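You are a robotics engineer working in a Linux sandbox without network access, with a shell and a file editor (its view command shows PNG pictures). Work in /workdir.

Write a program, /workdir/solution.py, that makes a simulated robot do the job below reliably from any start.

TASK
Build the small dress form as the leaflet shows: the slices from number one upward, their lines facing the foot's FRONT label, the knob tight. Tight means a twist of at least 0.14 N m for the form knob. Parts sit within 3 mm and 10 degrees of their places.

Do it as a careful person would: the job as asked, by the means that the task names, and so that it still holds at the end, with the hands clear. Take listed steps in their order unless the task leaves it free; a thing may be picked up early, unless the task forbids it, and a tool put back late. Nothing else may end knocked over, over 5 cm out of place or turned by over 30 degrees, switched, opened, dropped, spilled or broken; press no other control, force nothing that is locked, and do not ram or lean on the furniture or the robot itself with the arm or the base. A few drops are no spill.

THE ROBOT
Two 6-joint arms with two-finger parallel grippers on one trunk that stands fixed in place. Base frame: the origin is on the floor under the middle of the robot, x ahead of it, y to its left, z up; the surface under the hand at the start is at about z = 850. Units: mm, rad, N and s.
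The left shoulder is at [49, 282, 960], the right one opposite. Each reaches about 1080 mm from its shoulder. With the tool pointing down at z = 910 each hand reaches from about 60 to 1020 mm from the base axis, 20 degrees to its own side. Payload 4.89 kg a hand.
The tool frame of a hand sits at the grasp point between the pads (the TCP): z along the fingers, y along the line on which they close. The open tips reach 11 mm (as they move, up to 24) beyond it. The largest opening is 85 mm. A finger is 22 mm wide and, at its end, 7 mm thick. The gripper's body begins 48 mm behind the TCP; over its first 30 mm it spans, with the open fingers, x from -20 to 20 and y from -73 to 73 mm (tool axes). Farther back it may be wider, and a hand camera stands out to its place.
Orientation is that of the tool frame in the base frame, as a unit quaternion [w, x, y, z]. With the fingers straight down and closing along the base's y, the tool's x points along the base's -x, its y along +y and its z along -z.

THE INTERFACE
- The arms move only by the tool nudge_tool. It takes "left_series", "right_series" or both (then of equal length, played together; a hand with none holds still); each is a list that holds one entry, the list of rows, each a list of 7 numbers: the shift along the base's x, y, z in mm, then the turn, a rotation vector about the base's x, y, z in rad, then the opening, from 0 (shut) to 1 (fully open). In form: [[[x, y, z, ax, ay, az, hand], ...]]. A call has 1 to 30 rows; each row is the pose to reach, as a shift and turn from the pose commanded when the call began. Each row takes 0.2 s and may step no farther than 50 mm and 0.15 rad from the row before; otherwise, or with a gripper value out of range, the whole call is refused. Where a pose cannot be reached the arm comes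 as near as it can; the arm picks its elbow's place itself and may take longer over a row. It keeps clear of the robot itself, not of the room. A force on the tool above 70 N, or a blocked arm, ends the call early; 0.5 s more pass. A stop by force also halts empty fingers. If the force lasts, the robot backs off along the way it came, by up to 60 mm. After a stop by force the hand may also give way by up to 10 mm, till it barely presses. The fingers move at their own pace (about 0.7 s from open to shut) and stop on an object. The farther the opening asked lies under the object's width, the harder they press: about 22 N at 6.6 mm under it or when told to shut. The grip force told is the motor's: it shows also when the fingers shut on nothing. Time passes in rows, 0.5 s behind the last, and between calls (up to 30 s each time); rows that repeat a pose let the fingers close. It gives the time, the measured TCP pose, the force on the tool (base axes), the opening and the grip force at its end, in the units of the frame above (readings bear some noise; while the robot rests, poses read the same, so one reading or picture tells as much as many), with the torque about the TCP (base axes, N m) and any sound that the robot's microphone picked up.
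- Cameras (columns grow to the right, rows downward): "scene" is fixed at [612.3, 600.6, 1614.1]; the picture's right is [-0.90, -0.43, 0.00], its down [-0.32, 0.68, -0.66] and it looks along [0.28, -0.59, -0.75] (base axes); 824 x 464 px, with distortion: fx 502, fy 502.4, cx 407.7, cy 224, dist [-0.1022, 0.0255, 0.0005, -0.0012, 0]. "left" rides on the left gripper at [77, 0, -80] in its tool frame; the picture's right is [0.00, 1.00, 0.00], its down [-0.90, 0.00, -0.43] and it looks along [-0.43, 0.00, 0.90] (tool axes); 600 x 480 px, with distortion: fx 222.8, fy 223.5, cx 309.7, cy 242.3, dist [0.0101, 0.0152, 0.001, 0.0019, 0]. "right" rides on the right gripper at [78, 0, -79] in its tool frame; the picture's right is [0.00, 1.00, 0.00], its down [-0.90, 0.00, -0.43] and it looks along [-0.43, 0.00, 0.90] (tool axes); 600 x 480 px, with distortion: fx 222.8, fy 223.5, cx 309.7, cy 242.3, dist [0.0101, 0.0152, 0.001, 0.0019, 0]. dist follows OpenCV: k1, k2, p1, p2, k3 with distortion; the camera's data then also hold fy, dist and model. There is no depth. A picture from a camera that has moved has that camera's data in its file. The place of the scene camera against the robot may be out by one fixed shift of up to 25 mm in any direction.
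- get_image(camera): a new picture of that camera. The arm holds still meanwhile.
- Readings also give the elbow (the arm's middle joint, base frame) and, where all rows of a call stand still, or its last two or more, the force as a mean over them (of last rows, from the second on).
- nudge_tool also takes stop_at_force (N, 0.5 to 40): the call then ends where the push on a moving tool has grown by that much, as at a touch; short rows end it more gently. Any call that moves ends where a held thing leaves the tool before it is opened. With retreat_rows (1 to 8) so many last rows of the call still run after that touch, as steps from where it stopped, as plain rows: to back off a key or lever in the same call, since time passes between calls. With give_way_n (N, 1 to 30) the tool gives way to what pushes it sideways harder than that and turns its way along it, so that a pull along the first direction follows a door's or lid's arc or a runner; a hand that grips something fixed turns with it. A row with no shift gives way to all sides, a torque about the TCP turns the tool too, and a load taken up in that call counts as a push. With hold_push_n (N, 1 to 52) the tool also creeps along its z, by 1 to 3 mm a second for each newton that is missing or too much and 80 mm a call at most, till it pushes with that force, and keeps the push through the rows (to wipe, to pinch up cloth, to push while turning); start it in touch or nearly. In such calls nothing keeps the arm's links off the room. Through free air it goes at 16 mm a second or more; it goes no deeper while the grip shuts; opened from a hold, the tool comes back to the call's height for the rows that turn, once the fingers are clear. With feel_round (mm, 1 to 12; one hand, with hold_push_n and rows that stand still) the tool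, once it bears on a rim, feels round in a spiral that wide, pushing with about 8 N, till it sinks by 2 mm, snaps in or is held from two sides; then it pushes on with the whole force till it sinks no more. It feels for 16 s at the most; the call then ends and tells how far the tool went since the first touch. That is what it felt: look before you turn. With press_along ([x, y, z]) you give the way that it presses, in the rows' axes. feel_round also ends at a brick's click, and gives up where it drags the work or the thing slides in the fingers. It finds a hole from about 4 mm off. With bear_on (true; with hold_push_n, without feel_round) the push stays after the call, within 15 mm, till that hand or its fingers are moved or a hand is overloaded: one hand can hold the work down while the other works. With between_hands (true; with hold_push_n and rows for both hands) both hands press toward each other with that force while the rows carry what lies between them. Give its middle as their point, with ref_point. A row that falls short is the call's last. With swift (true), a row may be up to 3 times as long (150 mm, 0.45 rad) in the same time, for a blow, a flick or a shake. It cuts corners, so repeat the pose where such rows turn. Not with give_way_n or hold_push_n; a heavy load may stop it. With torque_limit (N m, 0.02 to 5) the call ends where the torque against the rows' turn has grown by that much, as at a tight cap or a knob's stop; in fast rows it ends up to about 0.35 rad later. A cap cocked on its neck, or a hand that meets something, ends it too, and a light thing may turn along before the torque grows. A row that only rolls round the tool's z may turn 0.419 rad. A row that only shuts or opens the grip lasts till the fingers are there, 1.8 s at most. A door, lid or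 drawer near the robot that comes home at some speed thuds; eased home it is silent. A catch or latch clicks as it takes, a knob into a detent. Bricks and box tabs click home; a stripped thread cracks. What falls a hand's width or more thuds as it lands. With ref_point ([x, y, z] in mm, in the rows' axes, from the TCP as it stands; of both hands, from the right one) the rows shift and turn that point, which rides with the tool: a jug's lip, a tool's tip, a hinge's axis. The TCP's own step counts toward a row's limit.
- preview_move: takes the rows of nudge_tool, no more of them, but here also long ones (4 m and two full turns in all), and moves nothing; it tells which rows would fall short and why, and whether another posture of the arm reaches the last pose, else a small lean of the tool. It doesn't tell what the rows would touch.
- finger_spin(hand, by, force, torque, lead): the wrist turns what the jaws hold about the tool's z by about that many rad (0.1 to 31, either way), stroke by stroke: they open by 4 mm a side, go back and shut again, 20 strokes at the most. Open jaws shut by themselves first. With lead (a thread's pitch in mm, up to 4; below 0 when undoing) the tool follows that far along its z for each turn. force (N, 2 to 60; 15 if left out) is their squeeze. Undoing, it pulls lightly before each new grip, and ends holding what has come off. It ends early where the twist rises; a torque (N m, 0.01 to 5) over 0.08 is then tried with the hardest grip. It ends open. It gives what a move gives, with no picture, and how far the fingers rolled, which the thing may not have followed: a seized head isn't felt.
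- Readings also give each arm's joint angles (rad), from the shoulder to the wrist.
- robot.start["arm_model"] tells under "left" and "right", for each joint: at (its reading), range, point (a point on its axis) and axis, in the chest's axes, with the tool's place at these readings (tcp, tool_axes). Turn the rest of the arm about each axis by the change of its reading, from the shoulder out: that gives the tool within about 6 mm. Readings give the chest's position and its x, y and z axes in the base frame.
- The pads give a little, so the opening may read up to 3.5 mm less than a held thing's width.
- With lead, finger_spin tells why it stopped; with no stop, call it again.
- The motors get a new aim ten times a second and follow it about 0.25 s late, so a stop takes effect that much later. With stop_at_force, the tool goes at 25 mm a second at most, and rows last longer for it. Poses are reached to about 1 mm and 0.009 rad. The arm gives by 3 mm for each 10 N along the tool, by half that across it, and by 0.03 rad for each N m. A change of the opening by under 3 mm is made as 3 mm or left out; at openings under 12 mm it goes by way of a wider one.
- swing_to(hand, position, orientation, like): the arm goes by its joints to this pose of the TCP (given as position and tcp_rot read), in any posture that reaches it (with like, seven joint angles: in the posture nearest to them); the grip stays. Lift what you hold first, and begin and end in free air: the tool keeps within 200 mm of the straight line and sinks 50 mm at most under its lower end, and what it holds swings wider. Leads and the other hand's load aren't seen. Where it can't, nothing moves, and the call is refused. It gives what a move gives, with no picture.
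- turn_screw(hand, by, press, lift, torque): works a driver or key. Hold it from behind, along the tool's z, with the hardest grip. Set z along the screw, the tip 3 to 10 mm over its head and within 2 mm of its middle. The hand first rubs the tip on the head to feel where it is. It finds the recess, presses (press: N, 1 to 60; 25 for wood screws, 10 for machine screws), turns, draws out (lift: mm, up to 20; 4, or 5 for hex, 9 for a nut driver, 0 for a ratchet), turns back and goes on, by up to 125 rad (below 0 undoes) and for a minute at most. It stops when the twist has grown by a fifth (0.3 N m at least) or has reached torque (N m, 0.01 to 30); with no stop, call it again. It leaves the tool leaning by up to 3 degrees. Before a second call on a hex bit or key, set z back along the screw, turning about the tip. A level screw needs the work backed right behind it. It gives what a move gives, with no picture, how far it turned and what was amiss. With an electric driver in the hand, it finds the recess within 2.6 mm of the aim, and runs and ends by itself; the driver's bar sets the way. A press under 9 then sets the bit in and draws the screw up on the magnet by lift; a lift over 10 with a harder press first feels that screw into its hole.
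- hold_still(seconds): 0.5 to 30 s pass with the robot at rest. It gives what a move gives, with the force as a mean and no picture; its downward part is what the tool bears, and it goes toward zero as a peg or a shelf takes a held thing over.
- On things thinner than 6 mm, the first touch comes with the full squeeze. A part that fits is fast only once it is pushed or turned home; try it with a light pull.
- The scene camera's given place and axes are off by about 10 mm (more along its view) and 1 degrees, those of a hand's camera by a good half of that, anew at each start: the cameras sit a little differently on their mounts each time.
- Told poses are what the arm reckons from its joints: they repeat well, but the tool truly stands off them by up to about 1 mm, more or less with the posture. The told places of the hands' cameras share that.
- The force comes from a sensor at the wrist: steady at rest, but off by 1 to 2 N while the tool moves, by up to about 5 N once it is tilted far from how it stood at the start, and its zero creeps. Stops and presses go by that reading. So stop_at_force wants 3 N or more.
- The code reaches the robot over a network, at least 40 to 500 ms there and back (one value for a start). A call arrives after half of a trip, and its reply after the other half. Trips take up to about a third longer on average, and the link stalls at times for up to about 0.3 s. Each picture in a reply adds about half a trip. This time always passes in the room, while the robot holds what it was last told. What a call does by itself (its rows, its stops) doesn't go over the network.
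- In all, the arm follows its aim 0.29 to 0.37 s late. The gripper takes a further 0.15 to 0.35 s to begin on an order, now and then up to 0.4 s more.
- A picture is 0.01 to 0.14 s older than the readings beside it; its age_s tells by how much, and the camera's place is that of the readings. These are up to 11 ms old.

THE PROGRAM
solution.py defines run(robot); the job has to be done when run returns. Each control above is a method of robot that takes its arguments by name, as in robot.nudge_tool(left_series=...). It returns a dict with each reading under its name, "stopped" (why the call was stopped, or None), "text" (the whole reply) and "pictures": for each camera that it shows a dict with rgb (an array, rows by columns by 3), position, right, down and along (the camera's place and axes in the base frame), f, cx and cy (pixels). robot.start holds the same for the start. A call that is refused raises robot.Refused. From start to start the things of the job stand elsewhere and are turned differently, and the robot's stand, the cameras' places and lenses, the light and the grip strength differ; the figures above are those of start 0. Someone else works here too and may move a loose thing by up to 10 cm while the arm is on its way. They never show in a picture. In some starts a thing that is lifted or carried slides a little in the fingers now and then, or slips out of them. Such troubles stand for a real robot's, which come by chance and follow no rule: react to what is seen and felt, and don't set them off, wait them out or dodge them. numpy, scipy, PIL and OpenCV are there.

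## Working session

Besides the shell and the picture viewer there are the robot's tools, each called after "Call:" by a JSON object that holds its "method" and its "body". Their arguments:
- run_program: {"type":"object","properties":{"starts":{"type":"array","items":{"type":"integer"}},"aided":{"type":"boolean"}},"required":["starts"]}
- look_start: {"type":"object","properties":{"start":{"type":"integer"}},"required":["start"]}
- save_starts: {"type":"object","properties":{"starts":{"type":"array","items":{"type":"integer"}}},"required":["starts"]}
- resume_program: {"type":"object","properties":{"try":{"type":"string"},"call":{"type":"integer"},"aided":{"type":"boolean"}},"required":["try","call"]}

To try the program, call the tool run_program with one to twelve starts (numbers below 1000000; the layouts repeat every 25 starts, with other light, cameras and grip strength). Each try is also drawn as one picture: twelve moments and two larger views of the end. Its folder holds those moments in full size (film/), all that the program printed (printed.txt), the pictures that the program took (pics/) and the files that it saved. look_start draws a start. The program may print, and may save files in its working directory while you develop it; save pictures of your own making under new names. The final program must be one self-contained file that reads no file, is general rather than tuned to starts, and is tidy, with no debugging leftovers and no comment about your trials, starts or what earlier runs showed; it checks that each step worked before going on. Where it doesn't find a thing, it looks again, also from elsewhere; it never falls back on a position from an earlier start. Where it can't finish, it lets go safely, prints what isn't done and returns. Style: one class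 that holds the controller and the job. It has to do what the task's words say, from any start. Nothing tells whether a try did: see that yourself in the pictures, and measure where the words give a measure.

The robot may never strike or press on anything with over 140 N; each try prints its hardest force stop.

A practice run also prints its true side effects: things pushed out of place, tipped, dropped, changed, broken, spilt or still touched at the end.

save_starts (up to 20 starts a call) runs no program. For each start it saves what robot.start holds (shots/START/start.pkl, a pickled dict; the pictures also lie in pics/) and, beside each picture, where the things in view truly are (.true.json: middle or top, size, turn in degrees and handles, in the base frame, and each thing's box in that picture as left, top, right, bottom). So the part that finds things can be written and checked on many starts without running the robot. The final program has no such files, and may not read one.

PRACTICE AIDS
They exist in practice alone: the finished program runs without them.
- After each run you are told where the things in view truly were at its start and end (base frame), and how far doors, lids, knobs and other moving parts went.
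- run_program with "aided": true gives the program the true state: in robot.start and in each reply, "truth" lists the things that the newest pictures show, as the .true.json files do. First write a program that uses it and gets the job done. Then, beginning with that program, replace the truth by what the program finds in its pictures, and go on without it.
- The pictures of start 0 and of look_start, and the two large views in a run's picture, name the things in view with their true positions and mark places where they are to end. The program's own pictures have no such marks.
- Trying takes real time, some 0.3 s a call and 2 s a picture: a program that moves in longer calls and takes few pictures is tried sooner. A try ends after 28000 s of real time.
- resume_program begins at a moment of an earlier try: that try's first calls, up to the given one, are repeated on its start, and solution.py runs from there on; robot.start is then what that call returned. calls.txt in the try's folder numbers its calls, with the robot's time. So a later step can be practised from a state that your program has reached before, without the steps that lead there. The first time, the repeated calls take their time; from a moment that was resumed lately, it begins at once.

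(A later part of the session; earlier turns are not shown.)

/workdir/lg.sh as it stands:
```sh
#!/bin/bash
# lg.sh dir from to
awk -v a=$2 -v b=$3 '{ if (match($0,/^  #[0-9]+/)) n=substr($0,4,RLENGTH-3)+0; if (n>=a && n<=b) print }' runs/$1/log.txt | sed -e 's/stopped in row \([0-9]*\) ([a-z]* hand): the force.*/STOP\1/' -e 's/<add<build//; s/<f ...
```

Call:
{"method": "resume_program", "body": {"try": "023_start0", "call": 621}}

```text
start 0: the program ran to its end; ended at 1488 s after 74 calls; force stops 0; side effects: form knob is still touched; picture: runs/024_start0/film.png
truly, at the start (base frame, mm): form pole middle [729.0, -86.0, 875.0], turned 0.0 degrees; form stem middle [1005.0, 30.0, 860.0], turned -168.0 degrees; hem plate middle [692.0, 99.0, 864.0], turned -180.0 degrees; black cork slice middle [821.0, -338.0, 865.0], turned -90.0 degrees; purple cork slice middle [911.0, 178.0, 865.0], turned -90.0 degrees; blue cork slice middle [822.0, -454.0, 865.0], turned -90.0 degrees; teal cork slice middle [908.0, 277.0, 865.0], turned 22.0 degrees; green cork slice middle [819.0, -222.0, 865.0], turned -90.0 degrees; yellow cork slice middle [713.0, 182.0, 865.0], turned 175.0 degrees; orange cork slice middle [730.0, -454.0, 865.0], turned -90.0 degrees; red cork slice middle [730.0, 294.0, 865.0], turned -90.0 degrees; pink cork slice middle [903.0, -454.0, 865.0], turned -90.0 degrees; beige cork slice middle [817.0, 178.0, 865.0], turned -90.0 degrees; grey cork slice middle [733.0, -321.0, 865.0], turned -76.0 degrees; cream cork slice middle [821.0, 294.0, 865.0], turned -90.0 degrees; white cork slice middle [908.0, -338.0, 865.0], turned -90.0 degrees
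truly, at the end (base frame, mm): form pole middle [855.0, -80.0, 1001.0], turned 92.0 degrees; form stem middle [855.0, -80.0, 903.0], turned 90.0 degrees; hem plate middle [855.0, -80.0, 918.0], turned 91.0 degrees; black cork slice middle [856.0, -80.0, 929.0], turned -88.0 degrees; purple cork slice middle [858.0, -80.0, 942.0], turned -89.0 degrees; blue cork slice middle [857.0, -80.0, 955.0], turned -88.0 degrees; teal cork slice middle [855.0, -80.0, 968.0], turned -89.0 degrees; green cork slice middle [854.0, -81.0, 981.0], turned -88.0 degrees; yellow cork slice middle [853.0, -80.0, 994.0], turned -88.0 degrees; orange cork slice middle [853.0, -80.0, 1007.0], turned -88.0 degrees; red cork slice middle [852.0, -80.0, 1019.0], turned -88.0 degrees; pink cork slice middle [850.0, -80.0, 1032.0], turned -88.0 degrees; beige cork slice middle [851.0, -80.0, 1045.0], turned -88.0 degrees; grey cork slice middle [855.0, -80.0, 1058.0], turned -88.0 degrees; cream cork slice middle [855.0, -80.0, 1071.0], turned -88.0 degrees; white cork slice middle [855.0, -80.0, 1084.0], turned -88.0 degrees
Traceback (most recent call last):
  File "solution.py", line 1409, in run
    main(job)
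    ~~~~^^^^^
  File "solution.py", line 1422, in main
    job.start_knob(way); grip=job.grip[h]; job.grip[h]=None
    ~~~~~~~~~~~~~~^^^^^
  File "solution.py", line 1281, in start_knob
    raise RuntimeError('the knob would not go onto the stud')
RuntimeError: the knob would not go onto the stud

calls 695 real 263 built 18
```

```bash
cd /workdir && ./lg.sh 024_start0 600 700 | grep -v trim | head -60 | cut -c1-140
```

```text
 #622 1372s go<pick r [ 899.4 -249.7 940.3] F [-0.4 1.3 -0.6] w 42.4 
 fit pick 1.00 at [ 909.7 -249.8 884. ] moved [ 1.4 0.1 -0. ]
 #624 1374s pick<fetch<main r [ 900.8 -250.1 911. ] F [-1.3 1.4 -0.5] w 42.4 
 #625 1376s pick<fetch<main r [ 900.9 -250.1 886.3] F [-1. 1.2 -0.5] w 42.4 
 #626 1378s open_to<pick<fetch r [ 900.9 -250.2 886.4] F [-0.9 1.3 -0.3] w 26.9 
 #627 1379s rise<pick<fetch r [ 900.8 -250.2 941.2] F [-1.1 0.9 -1.2] w 26.9 
 #628 1382s go<start_knob r [ 900.8 -250. 1218.8] F [-1.5 1.5 -0.7] w 26.9 
 #629 1384s go<start_knob r [ 846.1 -77. 1219. ] F [-0.7 1.2 -1.4] w 26.9 
 #630 1386s go<start_knob r [ 846.4 -77. 1169.7] F [-0.6 1.5 -1. ] w 26.9 
 load 0.85 [ 855.2 -79.6 1167.4] moved [ 0.1 -0. 0.3] turn [ 0. -0. 0.]
 #632 1390s go<start_knob r [ 852.3 -89.5 1168.8] F [-2.1 -0.1 -1. ] w 26.9 
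 load 0.84 [ 854.8 -80.4 1166.6] moved [-0. 0. 0.1] turn [0. 0. 0.]
 top 0.41 [ 858.3 -80.6 1125. ] off [ 3.5 -0.9]
 #634 1392s start_knob<main<run r [ 855.6 -89.8 1163. ] F [-2. 0. -0.7] w 26.9 
 #638 1398s rise<start_knob<main r [ 855.6 -90. 1160.1] F [-1.6 -1. 0.5] w 26.9 STOP8
 #639 1400s rise<start_knob<main r [ 855.7 -90.1 1163.2] F [-1.9 -0.7 -1.2] w 26.9 
 #640 1401s start_knob<main<run r [ 855.7 -90.2 1163. ] F [-2.1 -0.7 -1.5] w 26.9 
 #644 1408s rise<start_knob<main r [ 854.8 -90.5 1160.1] F [-1.1 0.3 -0.3] w 26.9 STOP8
 #645 1409s rise<start_knob<main r [ 854.6 -90.5 1162.7] F [-1.6 -0.3 -1. ] w 26.9 
 #646 1411s start_knob<main<run r [ 856.8 -88.3 1163. ] F [-1.7 -0.8 -0.8] w 26.9 
 #650 1417s rise<start_knob<main r [ 855.8 -89. 1160. ] F [-1.9 -0.3 0.2] w 26.9 STOP8
 #651 1419s rise<start_knob<main r [ 856.8 -88.4 1163.1] F [-1.7 -0.7 -0.7] w 26.9 
 #652 1420s start_knob<main<run r [ 855.8 -89.1 1163. ] F [-1.2 -0.6 -0.7] w 26.9 
 #654 1424s rise<start_knob<main r [ 854.8 -89.6 1160. ] F [-1.7 -0.2 0.2] w 26.9 STOP8
 #655 1425s rise<start_knob<main r [ 854.6 -89.6 1163.1] F [-1.7 -0.2 -0.8] w 26.9 
 #656 1427s start_knob<main<run r [ 857.3 -89.6 1162.8] F [-1.9 -0.4 -1. ] w 26.9 
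 #660 1433s rise<start_knob<main r [ 856.6 -91.1 1160. ] F [-1.7 -0.3 0.4] w 26.9 STOP8
 #661 1434s rise<start_knob<main r [ 857.3 -90.4 1163.1] F [-2. -0.2 -1.4] w 26.9 
 #662 1436s start_knob<main<run r [ 855.7 -91.4 1163. ] F [-1.4 -0.3 -1. ] w 26.9 
 #666 1442s rise<start_knob<main r [ 854.9 -92.8 1160.1] F [-1.6 0. 0.3] w 26.9 STOP8
 #667 1444s rise<start_knob<main r [ 855.9 -92.4 1163. ] F [-1.9 -0.1 -0.9] w 26.9 
 #668 1445s start_knob<main<run r [ 857. -86.8 1162.9] F [-1.6 -0.8 -1.1] w 26.9 
 #672 1452s rise<start_knob<main r [ 855.7 -87.3 1160. ] F [-1.9 -0.9 -0.1] w 26.9 STOP8
 #673 1453s rise<start_knob<main r [ 855.7 -87.2 1163.1] F [-2.1 -0.6 -1.2] w 26.9 
 #674 1455s start_knob<main<run r [ 855.2 -91. 1163.3] F [-1.5 -0. -1.1] w 26.9 
 #678 1461s rise<start_knob<main r [ 854.2 -90.4 1160. ] F [-1.7 -0.2 0.4] w 26.9 STOP8
 #679 1463s rise<start_knob<main r [ 854.2 -90.4 1162.9] F [-2.1 -0.6 -0.7] w 26.9 
 #680 1464s start_knob<main<run r [ 857.7 -88.8 1163.1] F [-1.8 -0.5 -0.7] w 26.9 
 #682 1468s rise<start_knob<main r [ 857.4 -88.9 1160. ] F [-1.6 -0.4 0. ] w 26.9 STOP7
 #683 1469s rise<start_knob<main r [ 857.7 -89. 1163.1] F [-2.2 -0.2 -1.1] w 26.9 
 #684 1470s start_knob<main<run r [ 856.7 -91.6 1163. ] F [-1.9 0. -0.6] w 26.9 
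 #688 1477s rise<start_knob<main r [ 857.4 -91.4 1160.3] F [-1.9 -0.7 0.6] w 26.9 STOP8
 #689 1478s rise<start_knob<main r [ 857.3 -91.6 1162.9] F [-2.1 -0.7 -0.9] w 26.9 
 #690 1480s start_knob<main<run r [ 855.1 -88.1 1162.6] F [-1.9 -0.2 -0.9] w 26.9 
 #694 1486s rise<start_knob<main r [ 856.3 -88.6 1160. ] F [-1.2 -0.7 0.2] w 26.9 STOP7
 #695 1488s rise<start_knob<main r [ 856.3 -88.9 1162.8] F [-2.2 -0.7 -0.9] w 26.9 
Traceback (most recent call last):
 File "solution.py", line 1409, in run
 main(job)
 ~~~~^^^^^
 File "solution.py", line 1422, in main
 job.start_knob(way); grip=job.grip[h]; job.grip[h]=None
 ~~~~~~~~~~~~~~^^^^^
 File "solution.py", line 1281, in start_knob
 raise RuntimeError('the knob would not go onto the stud')
RuntimeError: the knob would not go onto the stud
```

```bash
cd /workdir && python3 - <<'E'
import cv2,glob,numpy as np
F=sorted(glob.glob('runs/024_start0/pics/*.png'))[-2:]
a=np.hstack([cv2.resize(cv2.imread(f)[60:300,190:430],None,fx=3,fy=3,interpolation=cv2.INTER_CUBIC) for f in F])
b=cv2.imread('runs/024_start0/fits.png')[:200,:1440]
cv2.imwrite('pics/a.png',np.vstack([a,b]))
E
```

```text
(no output)
```

View /workdir/pics/a.png

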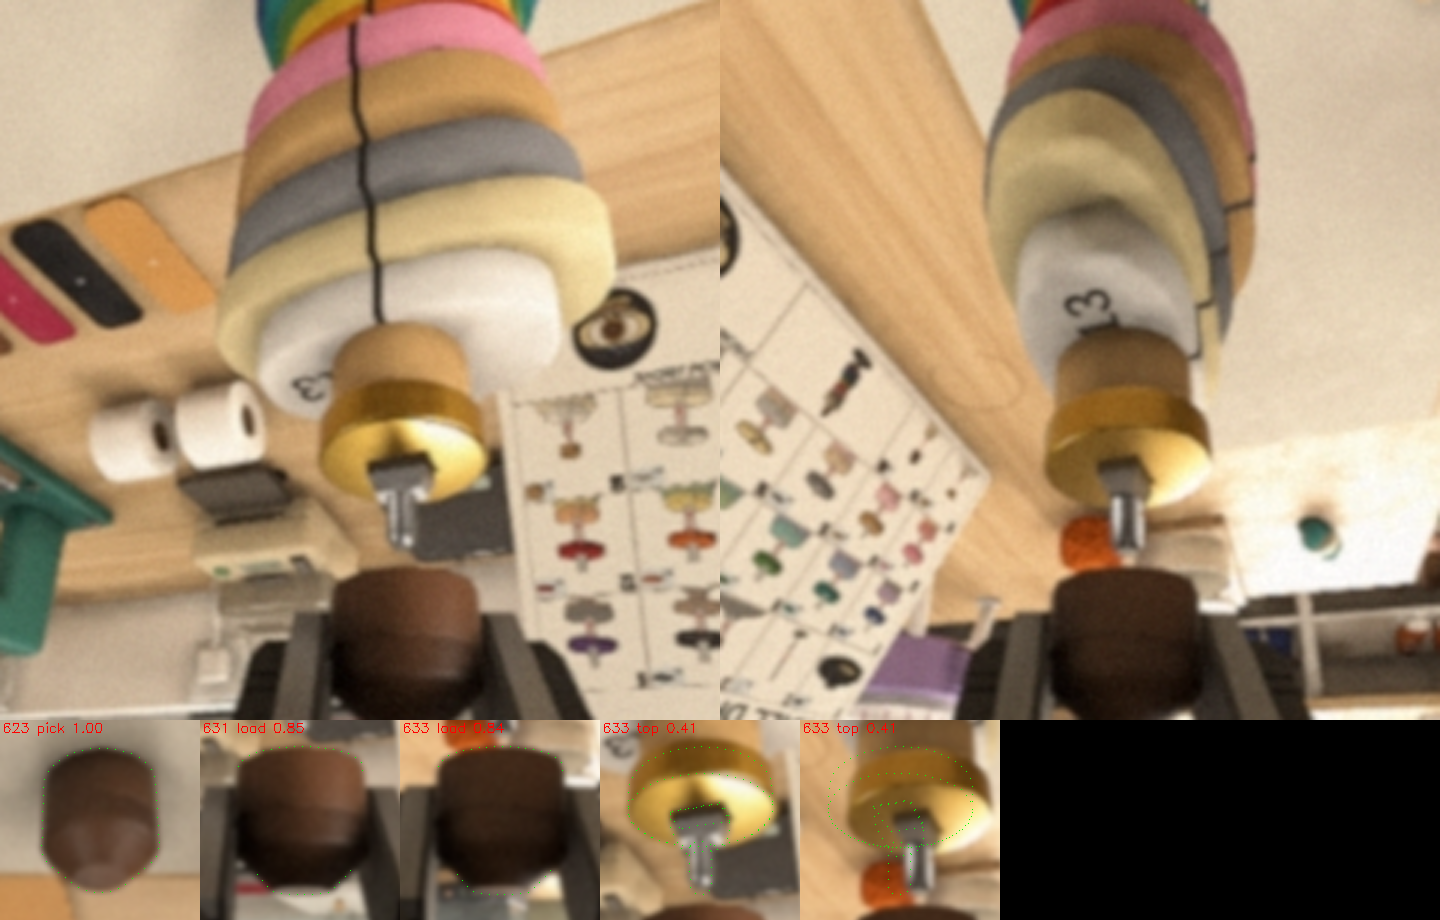

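```bash
cd /workdir && ls && wc -l src/* && cat src/a_head.py
```

```text
cal.pkl
cal2.pkl
common.py
det.pkl
dev.py
dry.py
e1.py
e2.py
e3.py
e4.py
g1.py
geo.py
geo2.py
geo3.py
kin.py
kv.py
lg.sh
log.txt
mk.sh
mont.py
off.py
pics
runs
shots
solution.py
src
src_v1
st.py
start0
t1.py
t10.py
t11.py
t12.py
t13.py
t14.py
t15.py
t16.py
t17.py
t18.py
t19.py
t2.py
t20.py
t3.py
t4.py
t5.py
t6.py
t7.py
t8.py
t9.py
tab.py
  690 src/a_head.py
  637 src/b_class.py
   63 src/b_test.py
    1 src/state.py
   24 src/x1.py
   89 src/z_dev.py
 1504 total
"""Builds the small dress form: pole, stem, hem plate, slices 1 to 13, neck, cap and knob.

Units are mm, rad, N and s. A pose is a 4 x 4 matrix. A part's frame sits in the middle of its
top face, with x along its slot and its front line toward -y; the foot's frame likewise sits at
the mouth of its socket, with the FRONT label toward -y. The pole's frame sits at its lower end.
"""
from itertools import islice, product
from types import SimpleNamespace

import cv2
import numpy as np
from scipy.optimize import least_squares
from scipy.spatial import ConvexHull
from scipy.spatial.distance import cdist
from scipy.spatial.transform import Rotation

UP = np.array([0.0, 0.0, 1.0])
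SIDE = {'left': 1, 'right': -1}
OTHER = {'left': 'right', 'right': 'left'}

# Half length, depth behind and in front of the slot, height, and colour against the white board.
PARTS = {
    'foot': (17.0, 17.0, 17.0, 24.0, (0.30, 0.31, 0.33)),
    'stem': (13.4, 13.4, 13.4, 20.0, (0.55, 0.43, 0.37)),
    'hem plate': (40.0, 25.0, 25.0, 10.0, (0.48, 0.36, 0.31)),
    'slice 1': (42.0, 28.0, 26.3, 12.85, (0.27, 0.27, 0.30)),
    'slice 2': (43.5, 31.0, 26.0, 12.85, (0.56, 0.40, 0.77)),
    'slice 3': (42.0, 29.0, 26.0, 12.85, (0.33, 0.49, 0.85)),
    'slice 4': (38.4, 25.2, 24.8, 12.85, (0.27, 0.74, 0.79)),
    'slice 5': (33.9, 21.0, 23.0, 12.85, (0.46, 0.72, 0.42)),
    'slice 6': (31.0, 19.2, 21.8, 12.85, (1.03, 0.92, 0.29)),
    'slice 7': (32.5, 20.0, 23.2, 12.85, (1.03, 0.58, 0.25)),
    'slice 8': (35.0, 21.7, 26.0, 12.85, (0.93, 0.27, 0.31)),
    'slice 9': (37.5, 23.0, 33.0, 12.85, (1.09, 0.76, 0.93)),
    'slice 10': (39.0, 25.0, 31.0, 12.85, (0.93, 0.78, 0.56)),
    'slice 11': (42.0, 25.0, 25.0, 12.85, (0.68, 0.71, 0.76)),
    'slice 12': (45.0, 22.0, 20.0, 12.85, (1.12, 1.13, 0.98)),
    'slice 13': (33.0, 18.1, 16.9, 12.85, (1.12, 1.16, 1.22)),
    'neck': (14.5, 14.5, 14.5, 16.0, (1.00, 0.85, 0.61)),
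    'neck cap': (16.9, 16.9, 16.9, 8.0, (0.76, 0.60, 0.28)),
    'knob': (13.2, 13.2, 13.2, 25.0, (0.45, 0.33, 0.28)),
}
STACK = list(PARTS)[1:-1]
REVERSIBLE = ('stem', 'neck')
GLARE = (0.9, 1.0, 1.15)
SLOT = (6.35, 4.35)         # half sizes of the slot in every part
POLE_LENGTH = 264.0         # with its stud
SOCKET_DEPTH = 24.0
FOOT_HEIGHT = 34.0
BOARD = (126.0, 426.0)      # half sizes of the white board
TABLE = 850.0
LEVEL = TABLE + 9.0         # the top of the board
LEANS = (55, 60, 48, 40, 25, 0, -25, -35, -42)   # of the fingers from straight down, in degrees
KNOB_HEADING = 72           # of the fingers as they take the knob for a stroke, in degrees
STROKE = np.pi / 2
FEELS = ((0, 0), (0, 0), (1.5, 0), (-1.5, 0), (0, 1.5), (0, -1.5))     # offsets for tries at a fit
HOVER = 55.0                # the height above a part from which the hand comes down

# Camera places on each hand's side of the board: x, y and z from its middle, heading and lean.
SURVEY = [(-55, 200, 250, 180, -15), (-15, 400, 220, 90, 55), (-5, 260, 180, 90, 25), (15, 120, 200, 90, 55),
          (55, 230, 180, 60, 40), (-25, 260, 200, 130, 0), (-75, 280, 180, 180, 0), (-25, 220, 210, -110, 0)]
SEARCH = [(-150, 160, 330, 180, 0), (-40, 420, 280, 90, 45), (-60, 400, 300, 180, -10), (20, 170, 300, 180, -15),
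          (90, 250, 280, 90, 40)]


def pose_of(position=(0, 0, 0), rotation=np.eye(3)):
    pose = np.eye(4)
    pose[:3, :3], pose[:3, 3] = rotation, position
    return pose


def turn(vector):
    return cv2.Rodrigues(np.asarray(vector, float))[0]


def turn_vector(rotation):
    return Rotation.from_matrix(rotation).as_rotvec()


def apply(pose, points):
    return np.asarray(points, float) @ pose[:3, :3].T + pose[:3, 3]


def shifted(pose, by):
    return pose_of(pose[:3, 3] + by, pose[:3, :3])


def flat_pose(position, yaw):
    return pose_of(position, turn(yaw * UP))


def yaw_of(pose):
    return np.arctan2(pose[1, 0] - pose[0, 1], pose[0, 0] + pose[1, 1])


def tilt_of(pose):
    return np.arccos(np.clip(pose[2, 2], -1, 1))


def distance(a, b):
    return np.linalg.norm(a[:3, 3] - b[:3, 3])


def pointing(heading, lean):
    """Tool axes with the fingers leaning from straight down toward a heading (both in degrees).
    The camera is on the upper side for a positive lean."""
    heading, lean = np.radians([heading, lean])
    ahead = np.array([np.cos(heading), np.sin(heading), 0])
    x, z = np.cos(lean) * ahead + np.sin(lean) * UP, np.sin(lean) * ahead - np.cos(lean) * UP
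    return np.column_stack([x, np.cross(z, x), z])


def ring(length, back, front, z, power=2.0, count=32):
    angle = np.arange(count) * 2 * np.pi / count
    x, y = (np.sign(v) * np.abs(v) ** (2 / power) for v in (np.cos(angle), np.sin(angle)))
    return np.column_stack([length * x, np.where(y > 0, back, front) * y, np.full(count, z)])


def rectangle(x, y, z):
    return np.array([[x, y, z], [-x, y, z], [-x, -y, z], [x, -y, z]], float)


def pole_shape(start=0.0):
    """The pole from this height up: its bar and its stud."""
    foot = [rectangle(6, 4, min(start, 247))] if start else [rectangle(4.5, 2.5, 0), rectangle(6, 4, 3)]
    bar = foot + [rectangle(6, 4, 249), rectangle(4.5, 2.5, 253)]
    stud = [ring(r, r, r, z, count=12) for r, z in ((2.5, 253), (2.5, 263), (1.7, POLE_LENGTH))]
    return ([np.vstack(bar)] if start < 250 else []) + [np.vstack(stud)], []


def shape_of(name):
    """The convex solids of a part, as clouds of corners, and the closed curves on its top."""
    length, back, front, height = PARTS[name][:4]

    def rings(*levels):
        return np.vstack([ring(length - inset, back - inset, front - inset, -depth, 2.0 if length == back else 2.43)
                          for inset, depth in levels])
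    if name == 'knob':
        return [rings((7.2, 0), (0, 7.6), (0, height))], []
    solids = [rings((1, 0), (0, 1), (0, height - 1), (1, height))]
    if name == 'foot':
        solids.append(np.vstack([ring(r, r, r, z, count=48) for r, z in ((53, -height), (55, -height - 2), (55, -FOOT_HEIGHT))]))
    return solids, [rectangle(*SLOT, 0), rings((0, 0.6))]


HALF_TURN = flat_pose((0, 0, 0), np.pi)
SHAPES = {'pole': pole_shape(), **{name: shape_of(name) for name in PARTS}}


def lowest(name, pose):
    return apply(pose, np.vstack(SHAPES[name][0]))[:, 2].min()


def middle_of(name, pose):
    return apply(pose, (POLE_LENGTH if name == 'pole' else -PARTS[name][3]) / 2 * UP)


def finger_reach(width):
    """How far the finger tips stand beyond the TCP at an opening."""
    return 11 + 0.93 * (np.sqrt(57.15 ** 2 - (width / 2 - 4.9) ** 2) - 43)


def hand_boxes(width):
    """Boxes (lowest and highest corner, tool axes) round the fingers, the body and the camera."""
    tip, pad = finger_reach(width), width / 2
    boxes = []
    for x, inner, outer, back, front in ((11, pad, pad + 8, tip - 20, tip), (11, pad, pad + 16, tip - 42, tip - 20),
                                         (20, pad - 4, pad + 27, tip - 60, tip - 42)):
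        boxes += [[(-x, inner, back), (x, outer, front)], [(-x, -outer, back), (x, -inner, front)]]
    boxes += [[(-20, -73, -100), (20, 73, -48)], [(-40, -45, -200), (40, 45, -78)],
              [(-55, -25, -118), (-30, 25, -78)], [(62, -14, -120), (98, 14, -79)], [(40, -14, -130), (62, 14, -90)]]
    return np.array(boxes, float)


def corners(boxes):
    return np.where(np.array(list(product((0, 1), repeat=3)))[:, None], boxes[:, 1], boxes[:, 0]).reshape(-1, 3)


def backed(tool, by=100.0):
    """A tool pose drawn back level from where its fingers point."""
    return shifted(tool, np.append(-by * tool[:2, 2] / np.linalg.norm(tool[:2, 2]), 0))


def swung(pose, point, angle):
    """A pose turned about the upright through a point."""
    return flat_pose(point, angle) @ shifted(pose, -np.asarray(point))


def between(start, end, step, angle=0.12):
    """Evenly spaced poses from just after start up to end."""
    shift, rotation = end[:3, 3] - start[:3, 3], turn_vector(end[:3, :3] @ start[:3, :3].T)
    count = int(max(np.linalg.norm(shift) / step, np.linalg.norm(rotation) / angle)) + 1
    return [pose_of(start[:3, 3] + share * shift, turn(share * rotation) @ start[:3, :3])
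            for share in np.arange(1, count + 1) / count]


def filled(solids):
    """Points all through some convex solids."""
    clouds = []
    for solid in solids:
        axes = [np.linspace(low + 0.1, high - 0.1, int((high - low) / 7) + 2) for low, high in zip(solid.min(0), solid.max(0))]
        grid, planes = np.stack(np.meshgrid(*axes), -1).reshape(-1, 3), ConvexHull(solid).equations
        rims = [solid + (solid.mean(0) - solid) * UP * share for share in (0, 1)]
        clouds += rims + [grid[(grid @ planes[:, :3].T + planes[:, 3]).max(1) < 0]]
    return np.vstack(clouds)


PAD = np.array(list(product(range(-11, 12, 2), [0.0], range(-34, 1, 2))))      # from the middle of a finger's tip
CLOUDS = {name: filled(shape[0]) for name, shape in SHAPES.items()}


def box_gap(points, boxes):
    """The least distance between some points and some boxes, up to 30 mm."""
    points = points[((points > boxes[:, 0].min(0) - 30) & (points < boxes[:, 1].max(0) + 30)).all(1)]
    outside = np.maximum(np.maximum(boxes[:, None, 0] - points, points - boxes[:, None, 1]), 0)
    return np.sqrt((outside ** 2).sum(2).min(initial=900))


def grips_for(name, pose):
    """Ways to take a part as it lies, each with the tool's pose in the part's frame."""
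    axis = np.abs(pose[2, :3]).argmax()
    rolls = name == 'pole' or PARTS[name][0] == PARTS[name][1]
    up, along = np.eye(3)[axis] * np.sign(pose[2, axis]), np.eye(3)[2 if rolls and axis != 2 else int(axis == 0)]
    lying = np.column_stack([along, np.cross(up, along), up])
    points = np.vstack(SHAPES[name][0]) @ lying
    low, high = points.min(0), points.max(0)
    if name == 'pole':
        ways = product([180], (30, 40), (-7, -1), (0, 25, -25), (16, 7))
    elif rolls and axis == 2:
        ways = product(range(0, 360, 15), LEANS, (5, 8) if name in REVERSIBLE else [2.5], [0], [16])
    elif rolls:
        ways = product((0, 180), LEANS, (2.5, 5), (0, -5, -9), [16])
    else:
        ways = product((0, 180, 90, 270), LEANS, (2.5, 5), (0, -10, 10), (16, 7))
    grips = []
    for heading, lean, gap, ahead, gape in ways:
        rotation = pointing(heading, lean)
        width = np.ptp(points @ rotation[:, 1])
        pad = PAD @ rotation.T + finger_reach(width) * rotation[:, 2]
        lift = low[2] + gap - pad[:, 2].min()
        touch = pad[(pad[:, 2] + lift > low[2]) & (pad[:, 2] + lift < min(high[2], low[2] + 18))].mean(0)
        position = (low + high) / 2 - touch + ahead * np.copysign(1, lean) * pointing(heading, 0)[:, 0]
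        if width + gape < 88:
            grips.append(SimpleNamespace(
                name=name, pose=pose_of(rotation=lying) @ pose_of((*position[:2], lift), rotation), width=width, lean=lean,
                opening=min(width + gape, 85), cost=0.8 * gap - gape / 9 + abs(ahead) / 4 + width / 4))
    return grips


def project(view, points):
    """Pixels of base frame points."""
    local = (np.asarray(points, float) - view.camera[:3, 3]) @ view.camera[:3, :3]
    depth = np.maximum(local[..., 2], 0.2 * np.linalg.norm(local, axis=-1))
    x, y = local[..., 0] / depth, local[..., 1] / depth
    k1, k2, p1, p2, k3 = view.dist
    r = np.minimum(x * x + y * y, 4)
    gain = 1 + r * (k1 + r * (k2 + r * k3))
    bent = [x * gain + 2 * p1 * x * y + p2 * (r + 2 * x * x), y * gain + p1 * (r + 2 * y * y) + 2 * p2 * x * y]
    return np.stack(bent, -1) * view.focal + view.centre


def sight_point(view, pixel, z):
    """The point at height z that a pixel shows."""
    flat = cv2.undistortPoints(((pixel - view.centre) / view.focal).reshape(1, 1, 2), np.eye(3), view.dist)
    ray = view.camera[:3, :3] @ [*flat.ravel(), 1]
    return view.camera[:3, 3] + ray * (z - view.camera[2, 3]) / ray[2]


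def sample(image, pixels):
    pixels = np.asarray(pixels, np.float32)
    grid = pixels if pixels.ndim == 3 else pixels[None]
    values = cv2.remap(image, grid, None, cv2.INTER_LINEAR, borderMode=cv2.BORDER_CONSTANT)
    return values if pixels.ndim == 3 else values[0]


def hide(view, points):
    """Masks what lies behind the hull of these points."""
    hull = cv2.convexHull(project(view, points).round().astype(np.int32))
    cv2.fillConvexPoly(view.free, hull, 0)
    cv2.polylines(view.free, [hull], True, 0, 4)


def contour(view, shape, pose, spacing=3.0):
    """Points along the edges that a part shows, with their pixels and normals in the picture."""
    solids, curves = shape
    loops = []
    for solid in solids:
        points = apply(pose, solid)
        hull = cv2.convexHull(project(view, points).astype(np.float32), returnPoints=False)
        loops.append(points[hull.ravel()])
    if (view.camera[:3, 3] - pose[:3, 3]) @ pose[:3, 2] > 0.25 * distance(view.camera, pose):
        loops += [apply(pose, curve) for curve in curves]
    if not loops:
        return np.zeros((1, 3)), np.zeros((1, 2)), np.zeros((1, 2))
    start, end = np.vstack(loops), np.vstack([np.roll(loop, -1, 0) for loop in loops])
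    span = project(view, end) - project(view, start)
    length = np.linalg.norm(span, axis=1) + 1e-6
    total = np.cumsum(length)
    along = np.arange(spacing / 2, total[-1], spacing)
    i = np.searchsorted(total, along)
    points = end[i] + ((total[i] - along) / length[i])[:, None] * (start - end)[i]
    return points, project(view, points), span[i, ::-1] * [1, -1] / length[i, None]


def edge_strength(view, pixels, normals, offsets):
    """Colour gradient across an edge at these offsets from it, and the level that counts as clear."""
    offsets = np.r_[offsets[0] - 0.5, offsets, offsets[-1] + 0.5]
    profile = sample(view.image, pixels[:, None] + offsets[:, None] * normals[:, None])
    return np.linalg.norm(profile[:, 2:] - profile[:, :-2], axis=2), 4 + 0.07 * profile.mean((1, 2))


def fit(shape, pose, views, spread, reaches=(4, 3, 2, 1.5, 1.5)):
    """Moves a part's pose till its edges lie on those in the pictures. spread is how far the pose
    may be out: along x, y, z and about them. Gives the pose and the share of its edges that match."""
    spread, moved, share = np.asarray(spread, float), np.zeros(6), 0.0
    for reach in reaches:
        rows, errors, weights = [], [], []
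        for view in views:
            points, pixels, normals = contour(view, shape, pose)
            shown = sample(view.free, pixels) > 0
            if shown.sum() < 10:
                continue
            points, pixels, normals = points[shown], pixels[shown], normals[shown]
< truncated lines 382-465 >
...or view in views)


def faced(name, pose, views):
    return pose if facing(name, pose, views) >= 0 else pose @ HALF_TURN


def likeness(name, pose, views):
    """How well the outline and the colour of a part at about this pose match the views."""
    pose, share = fit(SHAPES[name], pose, views, (1.5, 1.5, 0.05, 0.005, 0.005, 0.05), (3, 2, 1.5))
    misses = []
    for view in views:
        pixels = project(view, apply(pose, 0.8 * SHAPES[name][1][1]))
        colours = sample(view.image, pixels)[sample(view.free, pixels) > 0]
        misses.append(colour_miss(name, np.median(colours, axis=0), view.white) if len(colours) else 0.3)
    return share - np.mean(misses)


def top_view(view, z, step=1.5):
    """The picture laid onto the plane at height z: colours, what is in view, and x and y of each cell."""
    radius = np.clip(1.5 * (view.camera[2, 3] - z), 60, 350)
    steps = np.arange(-radius, radius + 0.1, step)
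    below = pose_of((*view.camera[:2, 3], z))
    colours, shown = patch(view, below, steps, steps)
    shown &= np.hypot(*np.meshgrid(steps, steps)) < radius
    return colours, shown, steps + below[0, 3], steps + below[1, 3]


def board_colour(view):
    """The colour of the white board: the palest large area under the camera."""
    colours, shown = top_view(view, LEVEL, 6.0)[:2]
    colours = colours[shown] if shown.any() else np.full((1, 3), 200.0)
    return np.median(colours[colours.min(1) >= np.percentile(colours.min(1), 75)], axis=0)


def peaks(score, size, least):
    """Cells at which a score has a peak, the highest first."""
    cells = np.argwhere((score == cv2.dilate(score, np.ones((size, size)))) & (score > least))
    return cells[np.argsort(-score[tuple(cells.T)])]


def slot_at(view, point):
    """Pose of the slot near a point and the colour round it, or None if there is no slot."""
    steps = np.arange(-14, 14.1, 0.5)
    x, y = np.meshgrid(steps, steps, indexing='ij')
    radius = np.hypot(x, y)
    for _ in range(2):
        colours, shown = patch(view, pose_of(point), steps, steps)
        if shown[radius < 10].mean() < 0.95:
            return None
        rim = (radius > 9.5) & (radius < 12) & shown
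        tone = colours.max(2)
        face, floor = np.median(tone[rim]), np.percentile(tone[radius < 6], 15)
        if face + 12 < 1.3 * (floor + 12):
            return None
        dark = np.clip((face - tone) / (face - floor) * 2 - 0.5, 0, 1) * (radius < 9.5)
        point = point + np.array([(dark * x).sum(), (dark * y).sum(), 0]) / dark.sum()
    yaws = np.radians(np.arange(0, 180, 10))[:, None, None]
    u, v = x * np.cos(yaws) + y * np.sin(yaws), y * np.cos(yaws) - x * np.sin(yaws)
    slots = (np.abs(u) < SLOT[0]) & (np.abs(v) < SLOT[1])
    overlap = np.minimum(slots, dark).sum((1, 2)) / np.maximum(slots, dark).sum((1, 2))
    if overlap.max() < 0.55 or np.ptp(np.percentile(tone[rim], [20, 80])) > face - floor:
        return None
    return flat_pose(point, yaws[overlap.argmax()].item()), np.median(colours[rim], axis=0)


def rested(name, rotation, view, pixel, level):
    """The pose with this rotation whose origin shows at a pixel and which rests on a level."""
    return pose_of(sight_point(view, pixel, level - lowest(name, pose_of(rotation=rotation))), rotation)


def best_fit(name, guesses, views, lean=0.02):
    """The best score and pose from these guesses; floating or sunken poses count less."""
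    best = (0.0, guesses[0])
    for guess in guesses:
        pose, share = fit(SHAPES[name], guess, views, (5, 5, 4, lean, lean, 0.3))
        miss = abs(lowest(name, pose) - (LEVEL + TABLE) / 2)
        best = max(best, (share - 0.02 * max(0, miss - 10), pose), key=lambda entry: entry[0])
        if best[0] > 0.8 and lean < 0.1:
            break
    return best


def find_slotted(view, wanted=None):
    """Sightings (score, name, pose) of the parts that lie slot up, or of one wanted part."""
    colours, shown, xs, ys = top_view(view, LEVEL + 13)
    tone = np.log(colours.max(2) + 12) * shown
    depth = cv2.GaussianBlur(cv2.morphologyEx(tone, cv2.MORPH_BLACKHAT, np.ones((13, 13))) * shown, (0, 0), 1.8)
    sightings = []
    for i, j in peaks(depth, 7, 0.12)[:60]:
        slot = slot_at(view, np.array([xs[i], ys[j], LEVEL + 13]))
        if slot is None:
            continue
        rotation, pixel, guesses = slot[0][:3, :3], project(view, slot[0][:3, 3]), []
        misses = {name: colour_miss(name, slot[1], view.white) * (0.6 if name == 'neck cap' else 1)
                  for name in ['foot', *STACK]}
        likely = sorted((name for name in misses if misses[name] < 0.45), key=lambda name: (name != wanted, misses[name]))[:4]
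        if not likely or wanted not in (None, likely[0]):
            continue
        for name in likely:
            flat = [faced(name, rested(name, rotation, view, pixel, z), [view]) for z in (LEVEL, LEVEL - 7)]
            score, pose = best_fit(name, flat, [view])
            guesses.append((score - 0.6 * misses[name], name, pose))
        if max(guess[0] for guess in guesses) < 0.6:
            for name in likely[:3]:
                leaning = [rested(name, turn(0.3 * axis) @ rotation, view, pixel, TABLE)
                           for axis in ring(1, 1, 1, 0, count=6)]
                score, pose = best_fit(name, [faced(name, pose, [view]) for pose in leaning], [view], 0.2)
                guesses.append((score - 0.1 - 0.6 * misses[name], name, pose))
        score, name, pose = max(guesses, key=lambda guess: guess[0])
        if score > 0.45 and wanted in (None, name):
            sightings.append((score, name, pose))
    return sightings


def find_by_colour(view, name):
    """Sightings of a part by its colour and outline alone, upright or on its side."""
    length, back, _, height = PARTS[name][:4]
    colours, shown, xs, ys = top_view(view, LEVEL + 10, 2.5)
    alike = (np.exp(-(colour_miss(name, colours, view.white) / 0.25) ** 2) * shown).astype(np.float32)
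    blobs = cv2.GaussianBlur(alike, (0, 0), back / 4) - cv2.GaussianBlur(alike, (0, 0), length / 2)
    spins = [turn(yaw * UP) for yaw in np.radians(np.arange(0, 360 if name == 'knob' else 180, 15))]
    upright = [np.eye(3)] if length == back else spins
    sightings = []
    for i, j in peaks(blobs, 9, 0.15)[:8]:
        pixel, guesses = project(view, (xs[i], ys[j], LEVEL + 10)), []
        for rotations in [upright] + [[spin @ turn((np.pi / 2, 0, 0)) for spin in spins]] * (height > length):
            for z in (LEVEL, LEVEL - 7):
                poses = [shifted(rested(name, rotation, view, pixel, z), height / 2 * rotation[:, 2]) for rotation in rotations]
                poses = [shifted(pose, (z - lowest(name, pose)) * UP) for pose in poses]
                guesses.append(scan(SHAPES[name], poses, view, (1500 + 50 * length) / distance(view.camera, poses[0])))
        for guess in guesses:
            score, pose = best_fit(name, [guess], [view])
            if score > 0.5:
                sightings.append((score - 0.1 * (tilt_of(pose) > 1), name, pose))
    return sightings


def edge_pair(views, point):
    """Middle and direction of the long pair of edges, a pole's width apart, that best shows in all
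    views in the level plane through a point."""
    steps = np.arange(-420, 421, 1.5)
    size, edges, seen = len(steps), 0, 1
    for view in views:
        colours, shown = patch(view, pose_of(point), steps, steps)
        away = np.hypot(*np.meshgrid(*(steps + (point - view.camera[:3, 3])[:2, None]), indexing='ij'))
        shown = cv2.erode((shown & (away < 2 * (view.camera[2, 3] - point[2]))).astype(np.uint8), np.ones((5, 5)))
        dx, dy = np.gradient(np.log(colours + 30), axis=(0, 1))
        products = np.stack([dx * dx, 2 * dx * dy, dy * dy]).sum(3)
        edges, seen = edges + shown * products / (products[0] + products[2] + 0.003), seen + shown
    bands = []
    for yaw in np.radians(np.arange(180)):
        across = np.tensordot([np.sin(yaw) ** 2, -np.sin(yaw) * np.cos(yaw), np.cos(yaw) ** 2], edges / seen, 1)
        spin = cv2.getRotationMatrix2D(((size - 1) / 2,) * 2, 90 - np.degrees(yaw), 1)
        image = cv2.warpAffine(across.astype(np.float32), spin, (size, size))
        inside = np.minimum(np.roll(image, 4, 0), np.roll(image, -4, 0)) - 0.3 * image
        score = cv2.blur(inside, (165, 1))
        row, column = np.unravel_index(score.argmax(), score.shape)
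        j, i = cv2.invertAffineTransform(spin) @ [column, row, 1]
        bands.append((score.max(), steps[0] + 1.5 * i, steps[0] + 1.5 * j, yaw))
    _, x, y, yaw = max(bands)
    return point + (x, y, 0), yaw


def find_pole(views, centre):
    """Sightings of the pole, lying on its rests or on the board round this point."""
    sightings = []
    for height in (20, 8):
        middle, yaw = edge_pair(views, centre + height * UP)
        for end in (0, np.pi):
            rotation = turn((yaw + end + np.pi / 2) * UP) @ turn((np.pi / 2, 0, 0))
            pose = pose_of(middle - 4 * UP - POLE_LENGTH / 2 * rotation[:, 2], rotation)
            pose = fit(SHAPES['pole'], pose, views, (2, 2, 2, 0.02, 0.02, 0.02), (3, 2))[0]
            pose = max((pose @ pose_of(slide * UP) for slide in np.arange(-40, 40, 1.5)), key=lambda p: pole_ends(p, views))
            pose, share = fit(SHAPES['pole'], pose, views, (2, 2, 2, 0.02, 0.02, 0.02), (2, 1.5, 1.5))
            sightings.append(((share + pole_ends(pose, views)) / 2, 'pole', pose))
    return sightings


def pole_ends(pose, views):
    """How well the two ends of the pole match the pictures at this pose."""
    scores = [np.zeros(1)]
    for view in views:
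        points, pixels, normals = contour(view, SHAPES['pole'], pose, 1.5)
        along = (points - pose[:3, 3]) @ pose[:3, 2]
        ends = ((along < 4) | (along > 248)) & (sample(view.free, pixels) > 0)
        if ends.any():
            strength, clear = edge_strength(view, pixels[ends], normals[ends], np.zeros(1))
            scores.append(np.minimum(strength[:, 0] / clear / 2, 1))
    return np.concatenate(scores).mean()


def near_views(views, name, pose):
    """Those views that show a place from near by."""
    middle = middle_of(name, pose)
    shown = [view for view in views if sample(view.free, project(view, middle[None]))[0]]
    ranges = [np.linalg.norm(view.camera[:3, 3] - middle) for view in shown]
    return [view for view, away in zip(shown, ranges) if away < min(ranges) + 170]


def refined(name, pose, views):
    """A part's pose from all these views together, and the share of its edges that match."""
    pose = fit(SHAPES[name], pose, views, (5, 5, 4, 0.15, 0.15, 0.2), (5, 4, 3, 2, 2))[0]
    return fit(SHAPES[name], faced(name, pose, views), views, (3, 3, 3, 0.1, 0.1, 0.1), (2, 1.5, 1.5))


def best_refined(name, guesses, views):
    """The best refined pose from these guesses; a poor match is tried leaning every way."""
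    pose, share = best_of(refined(name, guess, views) for guess in guesses)
    if share < 0.7 and name != 'foot':
        leaning = [pose_of(pose[:3, 3], turn(0.25 * axis) @ pose[:3, :3]) for axis in ring(1, 1, 1, 0, count=6)]
        return best_of([(pose, share + 0.02)] + [refined(name, guess, views) for guess in leaning])
    return pose, share


def levelled(name, pose):
    """A pose without a tilt or a height above the board or table that is too small to be real,
    and without the roll of a round part on its side."""
    axis = pose[:3, 2]
    if abs(axis[2]) < 0.3 and PARTS[name][0] == PARTS[name][1]:
        rotation = turn((np.arctan2(axis[1], axis[0]) + np.pi / 2) * UP) @ turn((np.pi / 2, 0, 0))
    elif tilt_of(pose) < (0.2 if name == 'knob' else 0.06):
        rotation = turn(yaw_of(pose) * UP)
    else:
        return pose
    pose = pose_of(middle_of(name, pose) + PARTS[name][3] / 2 * rotation[:, 2], rotation)
    gap = min((lowest(name, pose) - ground for ground in (LEVEL, TABLE)), key=abs)
    return shifted(pose, -gap * UP) if abs(gap) < 1.5 else pose


def settle(sightings, views):
    """One pose for each name: that which best fits all views, with no two things in one place."""
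    groups = []
    for score, name, pose in sorted(sightings, key=lambda sighting: -sighting[0]):
        middle = middle_of(name, pose)[:2]
        group = next((g for g in groups if g.name == name and np.linalg.norm(g.middle - middle) < 18), None)
        if group is None:
            groups.append(group := SimpleNamespace(name=name, middle=middle, poses=[], votes=0.0))
        group.poses.append(pose)
        group.votes += score ** 3
    for group in groups:
        group.pose, share = best_refined(group.name, group.poses[:3], near_views(views, group.name, group.poses[0]))
        group.score = share + 0.25 * np.tanh(group.votes) if share > 0.4 else 0
    chosen = {}
    for group in sorted(groups, key=lambda group: -group.score):
        middle = middle_of(group.name, group.pose)
        if group.score and group.name not in chosen and all(
                np.linalg.norm(middle - middle_of(*thing)) > 12 for thing in chosen.items()):
            chosen[group.name] = levelled(group.name, group.pose)
    return chosen


def find_board(views, centre):
    """Pose of the white board, which lies within some 250 mm of this point."""
    xs, ys = np.arange(-390, 391, 3.0), np.arange(-720, 721, 3.0)
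    votes = np.zeros((len(xs), len(ys)), np.float32)
    for view in views:
        colours, shown = patch(view, pose_of(centre), xs, ys)
        x, y = np.meshgrid(xs + centre[0] - view.camera[0, 3], ys + centre[1] - view.camera[1, 3], indexing='ij')
        shown &= np.hypot(x, y) < 1.5 * (view.camera[2, 3] - centre[2])
        tint = np.log((colours + 10) / (view.white + 10))
        votes += shown * np.where((np.ptp(tint, axis=2) < 0.1) & (tint.mean(2) > -0.6), 1, -1)
    places = []
    for degrees in np.arange(-15, 15.1, 0.5):
        spin = cv2.getRotationMatrix2D((len(ys) // 2, len(xs) // 2), -degrees, 1)
        image = cv2.warpAffine(np.clip(votes, -2, 2), spin, votes.shape[::-1])
        inner, whole, outer = (cv2.boxFilter(image, -1, [int(size / 3) * 2 + 1 + rim for size in BOARD[::-1]], normalize=False)
                               for rim in (-6, 0, 6))
        score = 2 * whole - 0.95 * inner - outer
        row, column = np.unravel_index(score.argmax(), score.shape)
        places.append((score.max(), np.radians(degrees), xs[row], ys[column]))
    _, yaw, x, y = max(places)
    return flat_pose(centre, yaw) @ pose_of((x, y, 0))


def slot_marks(view, sightings):
    """Name, place and pixel of each slot that a view shows clearly."""
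    marks = []
    for score, name, pose in sightings:
        pose, share = fit(([], [rectangle(*SLOT, 0)]), pose, [view], (2, 2, 0.1, 0.01, 0.01, 0.1), (1.5, 1.5, 1))
        if score > 0.6 and share > 0.6 and tilt_of(pose) < 0.05:
            marks.append(SimpleNamespace(view=view, name=name, place=pose[:3, 3], pixel=project(view, pose[:3, 3])))
    return marks
```

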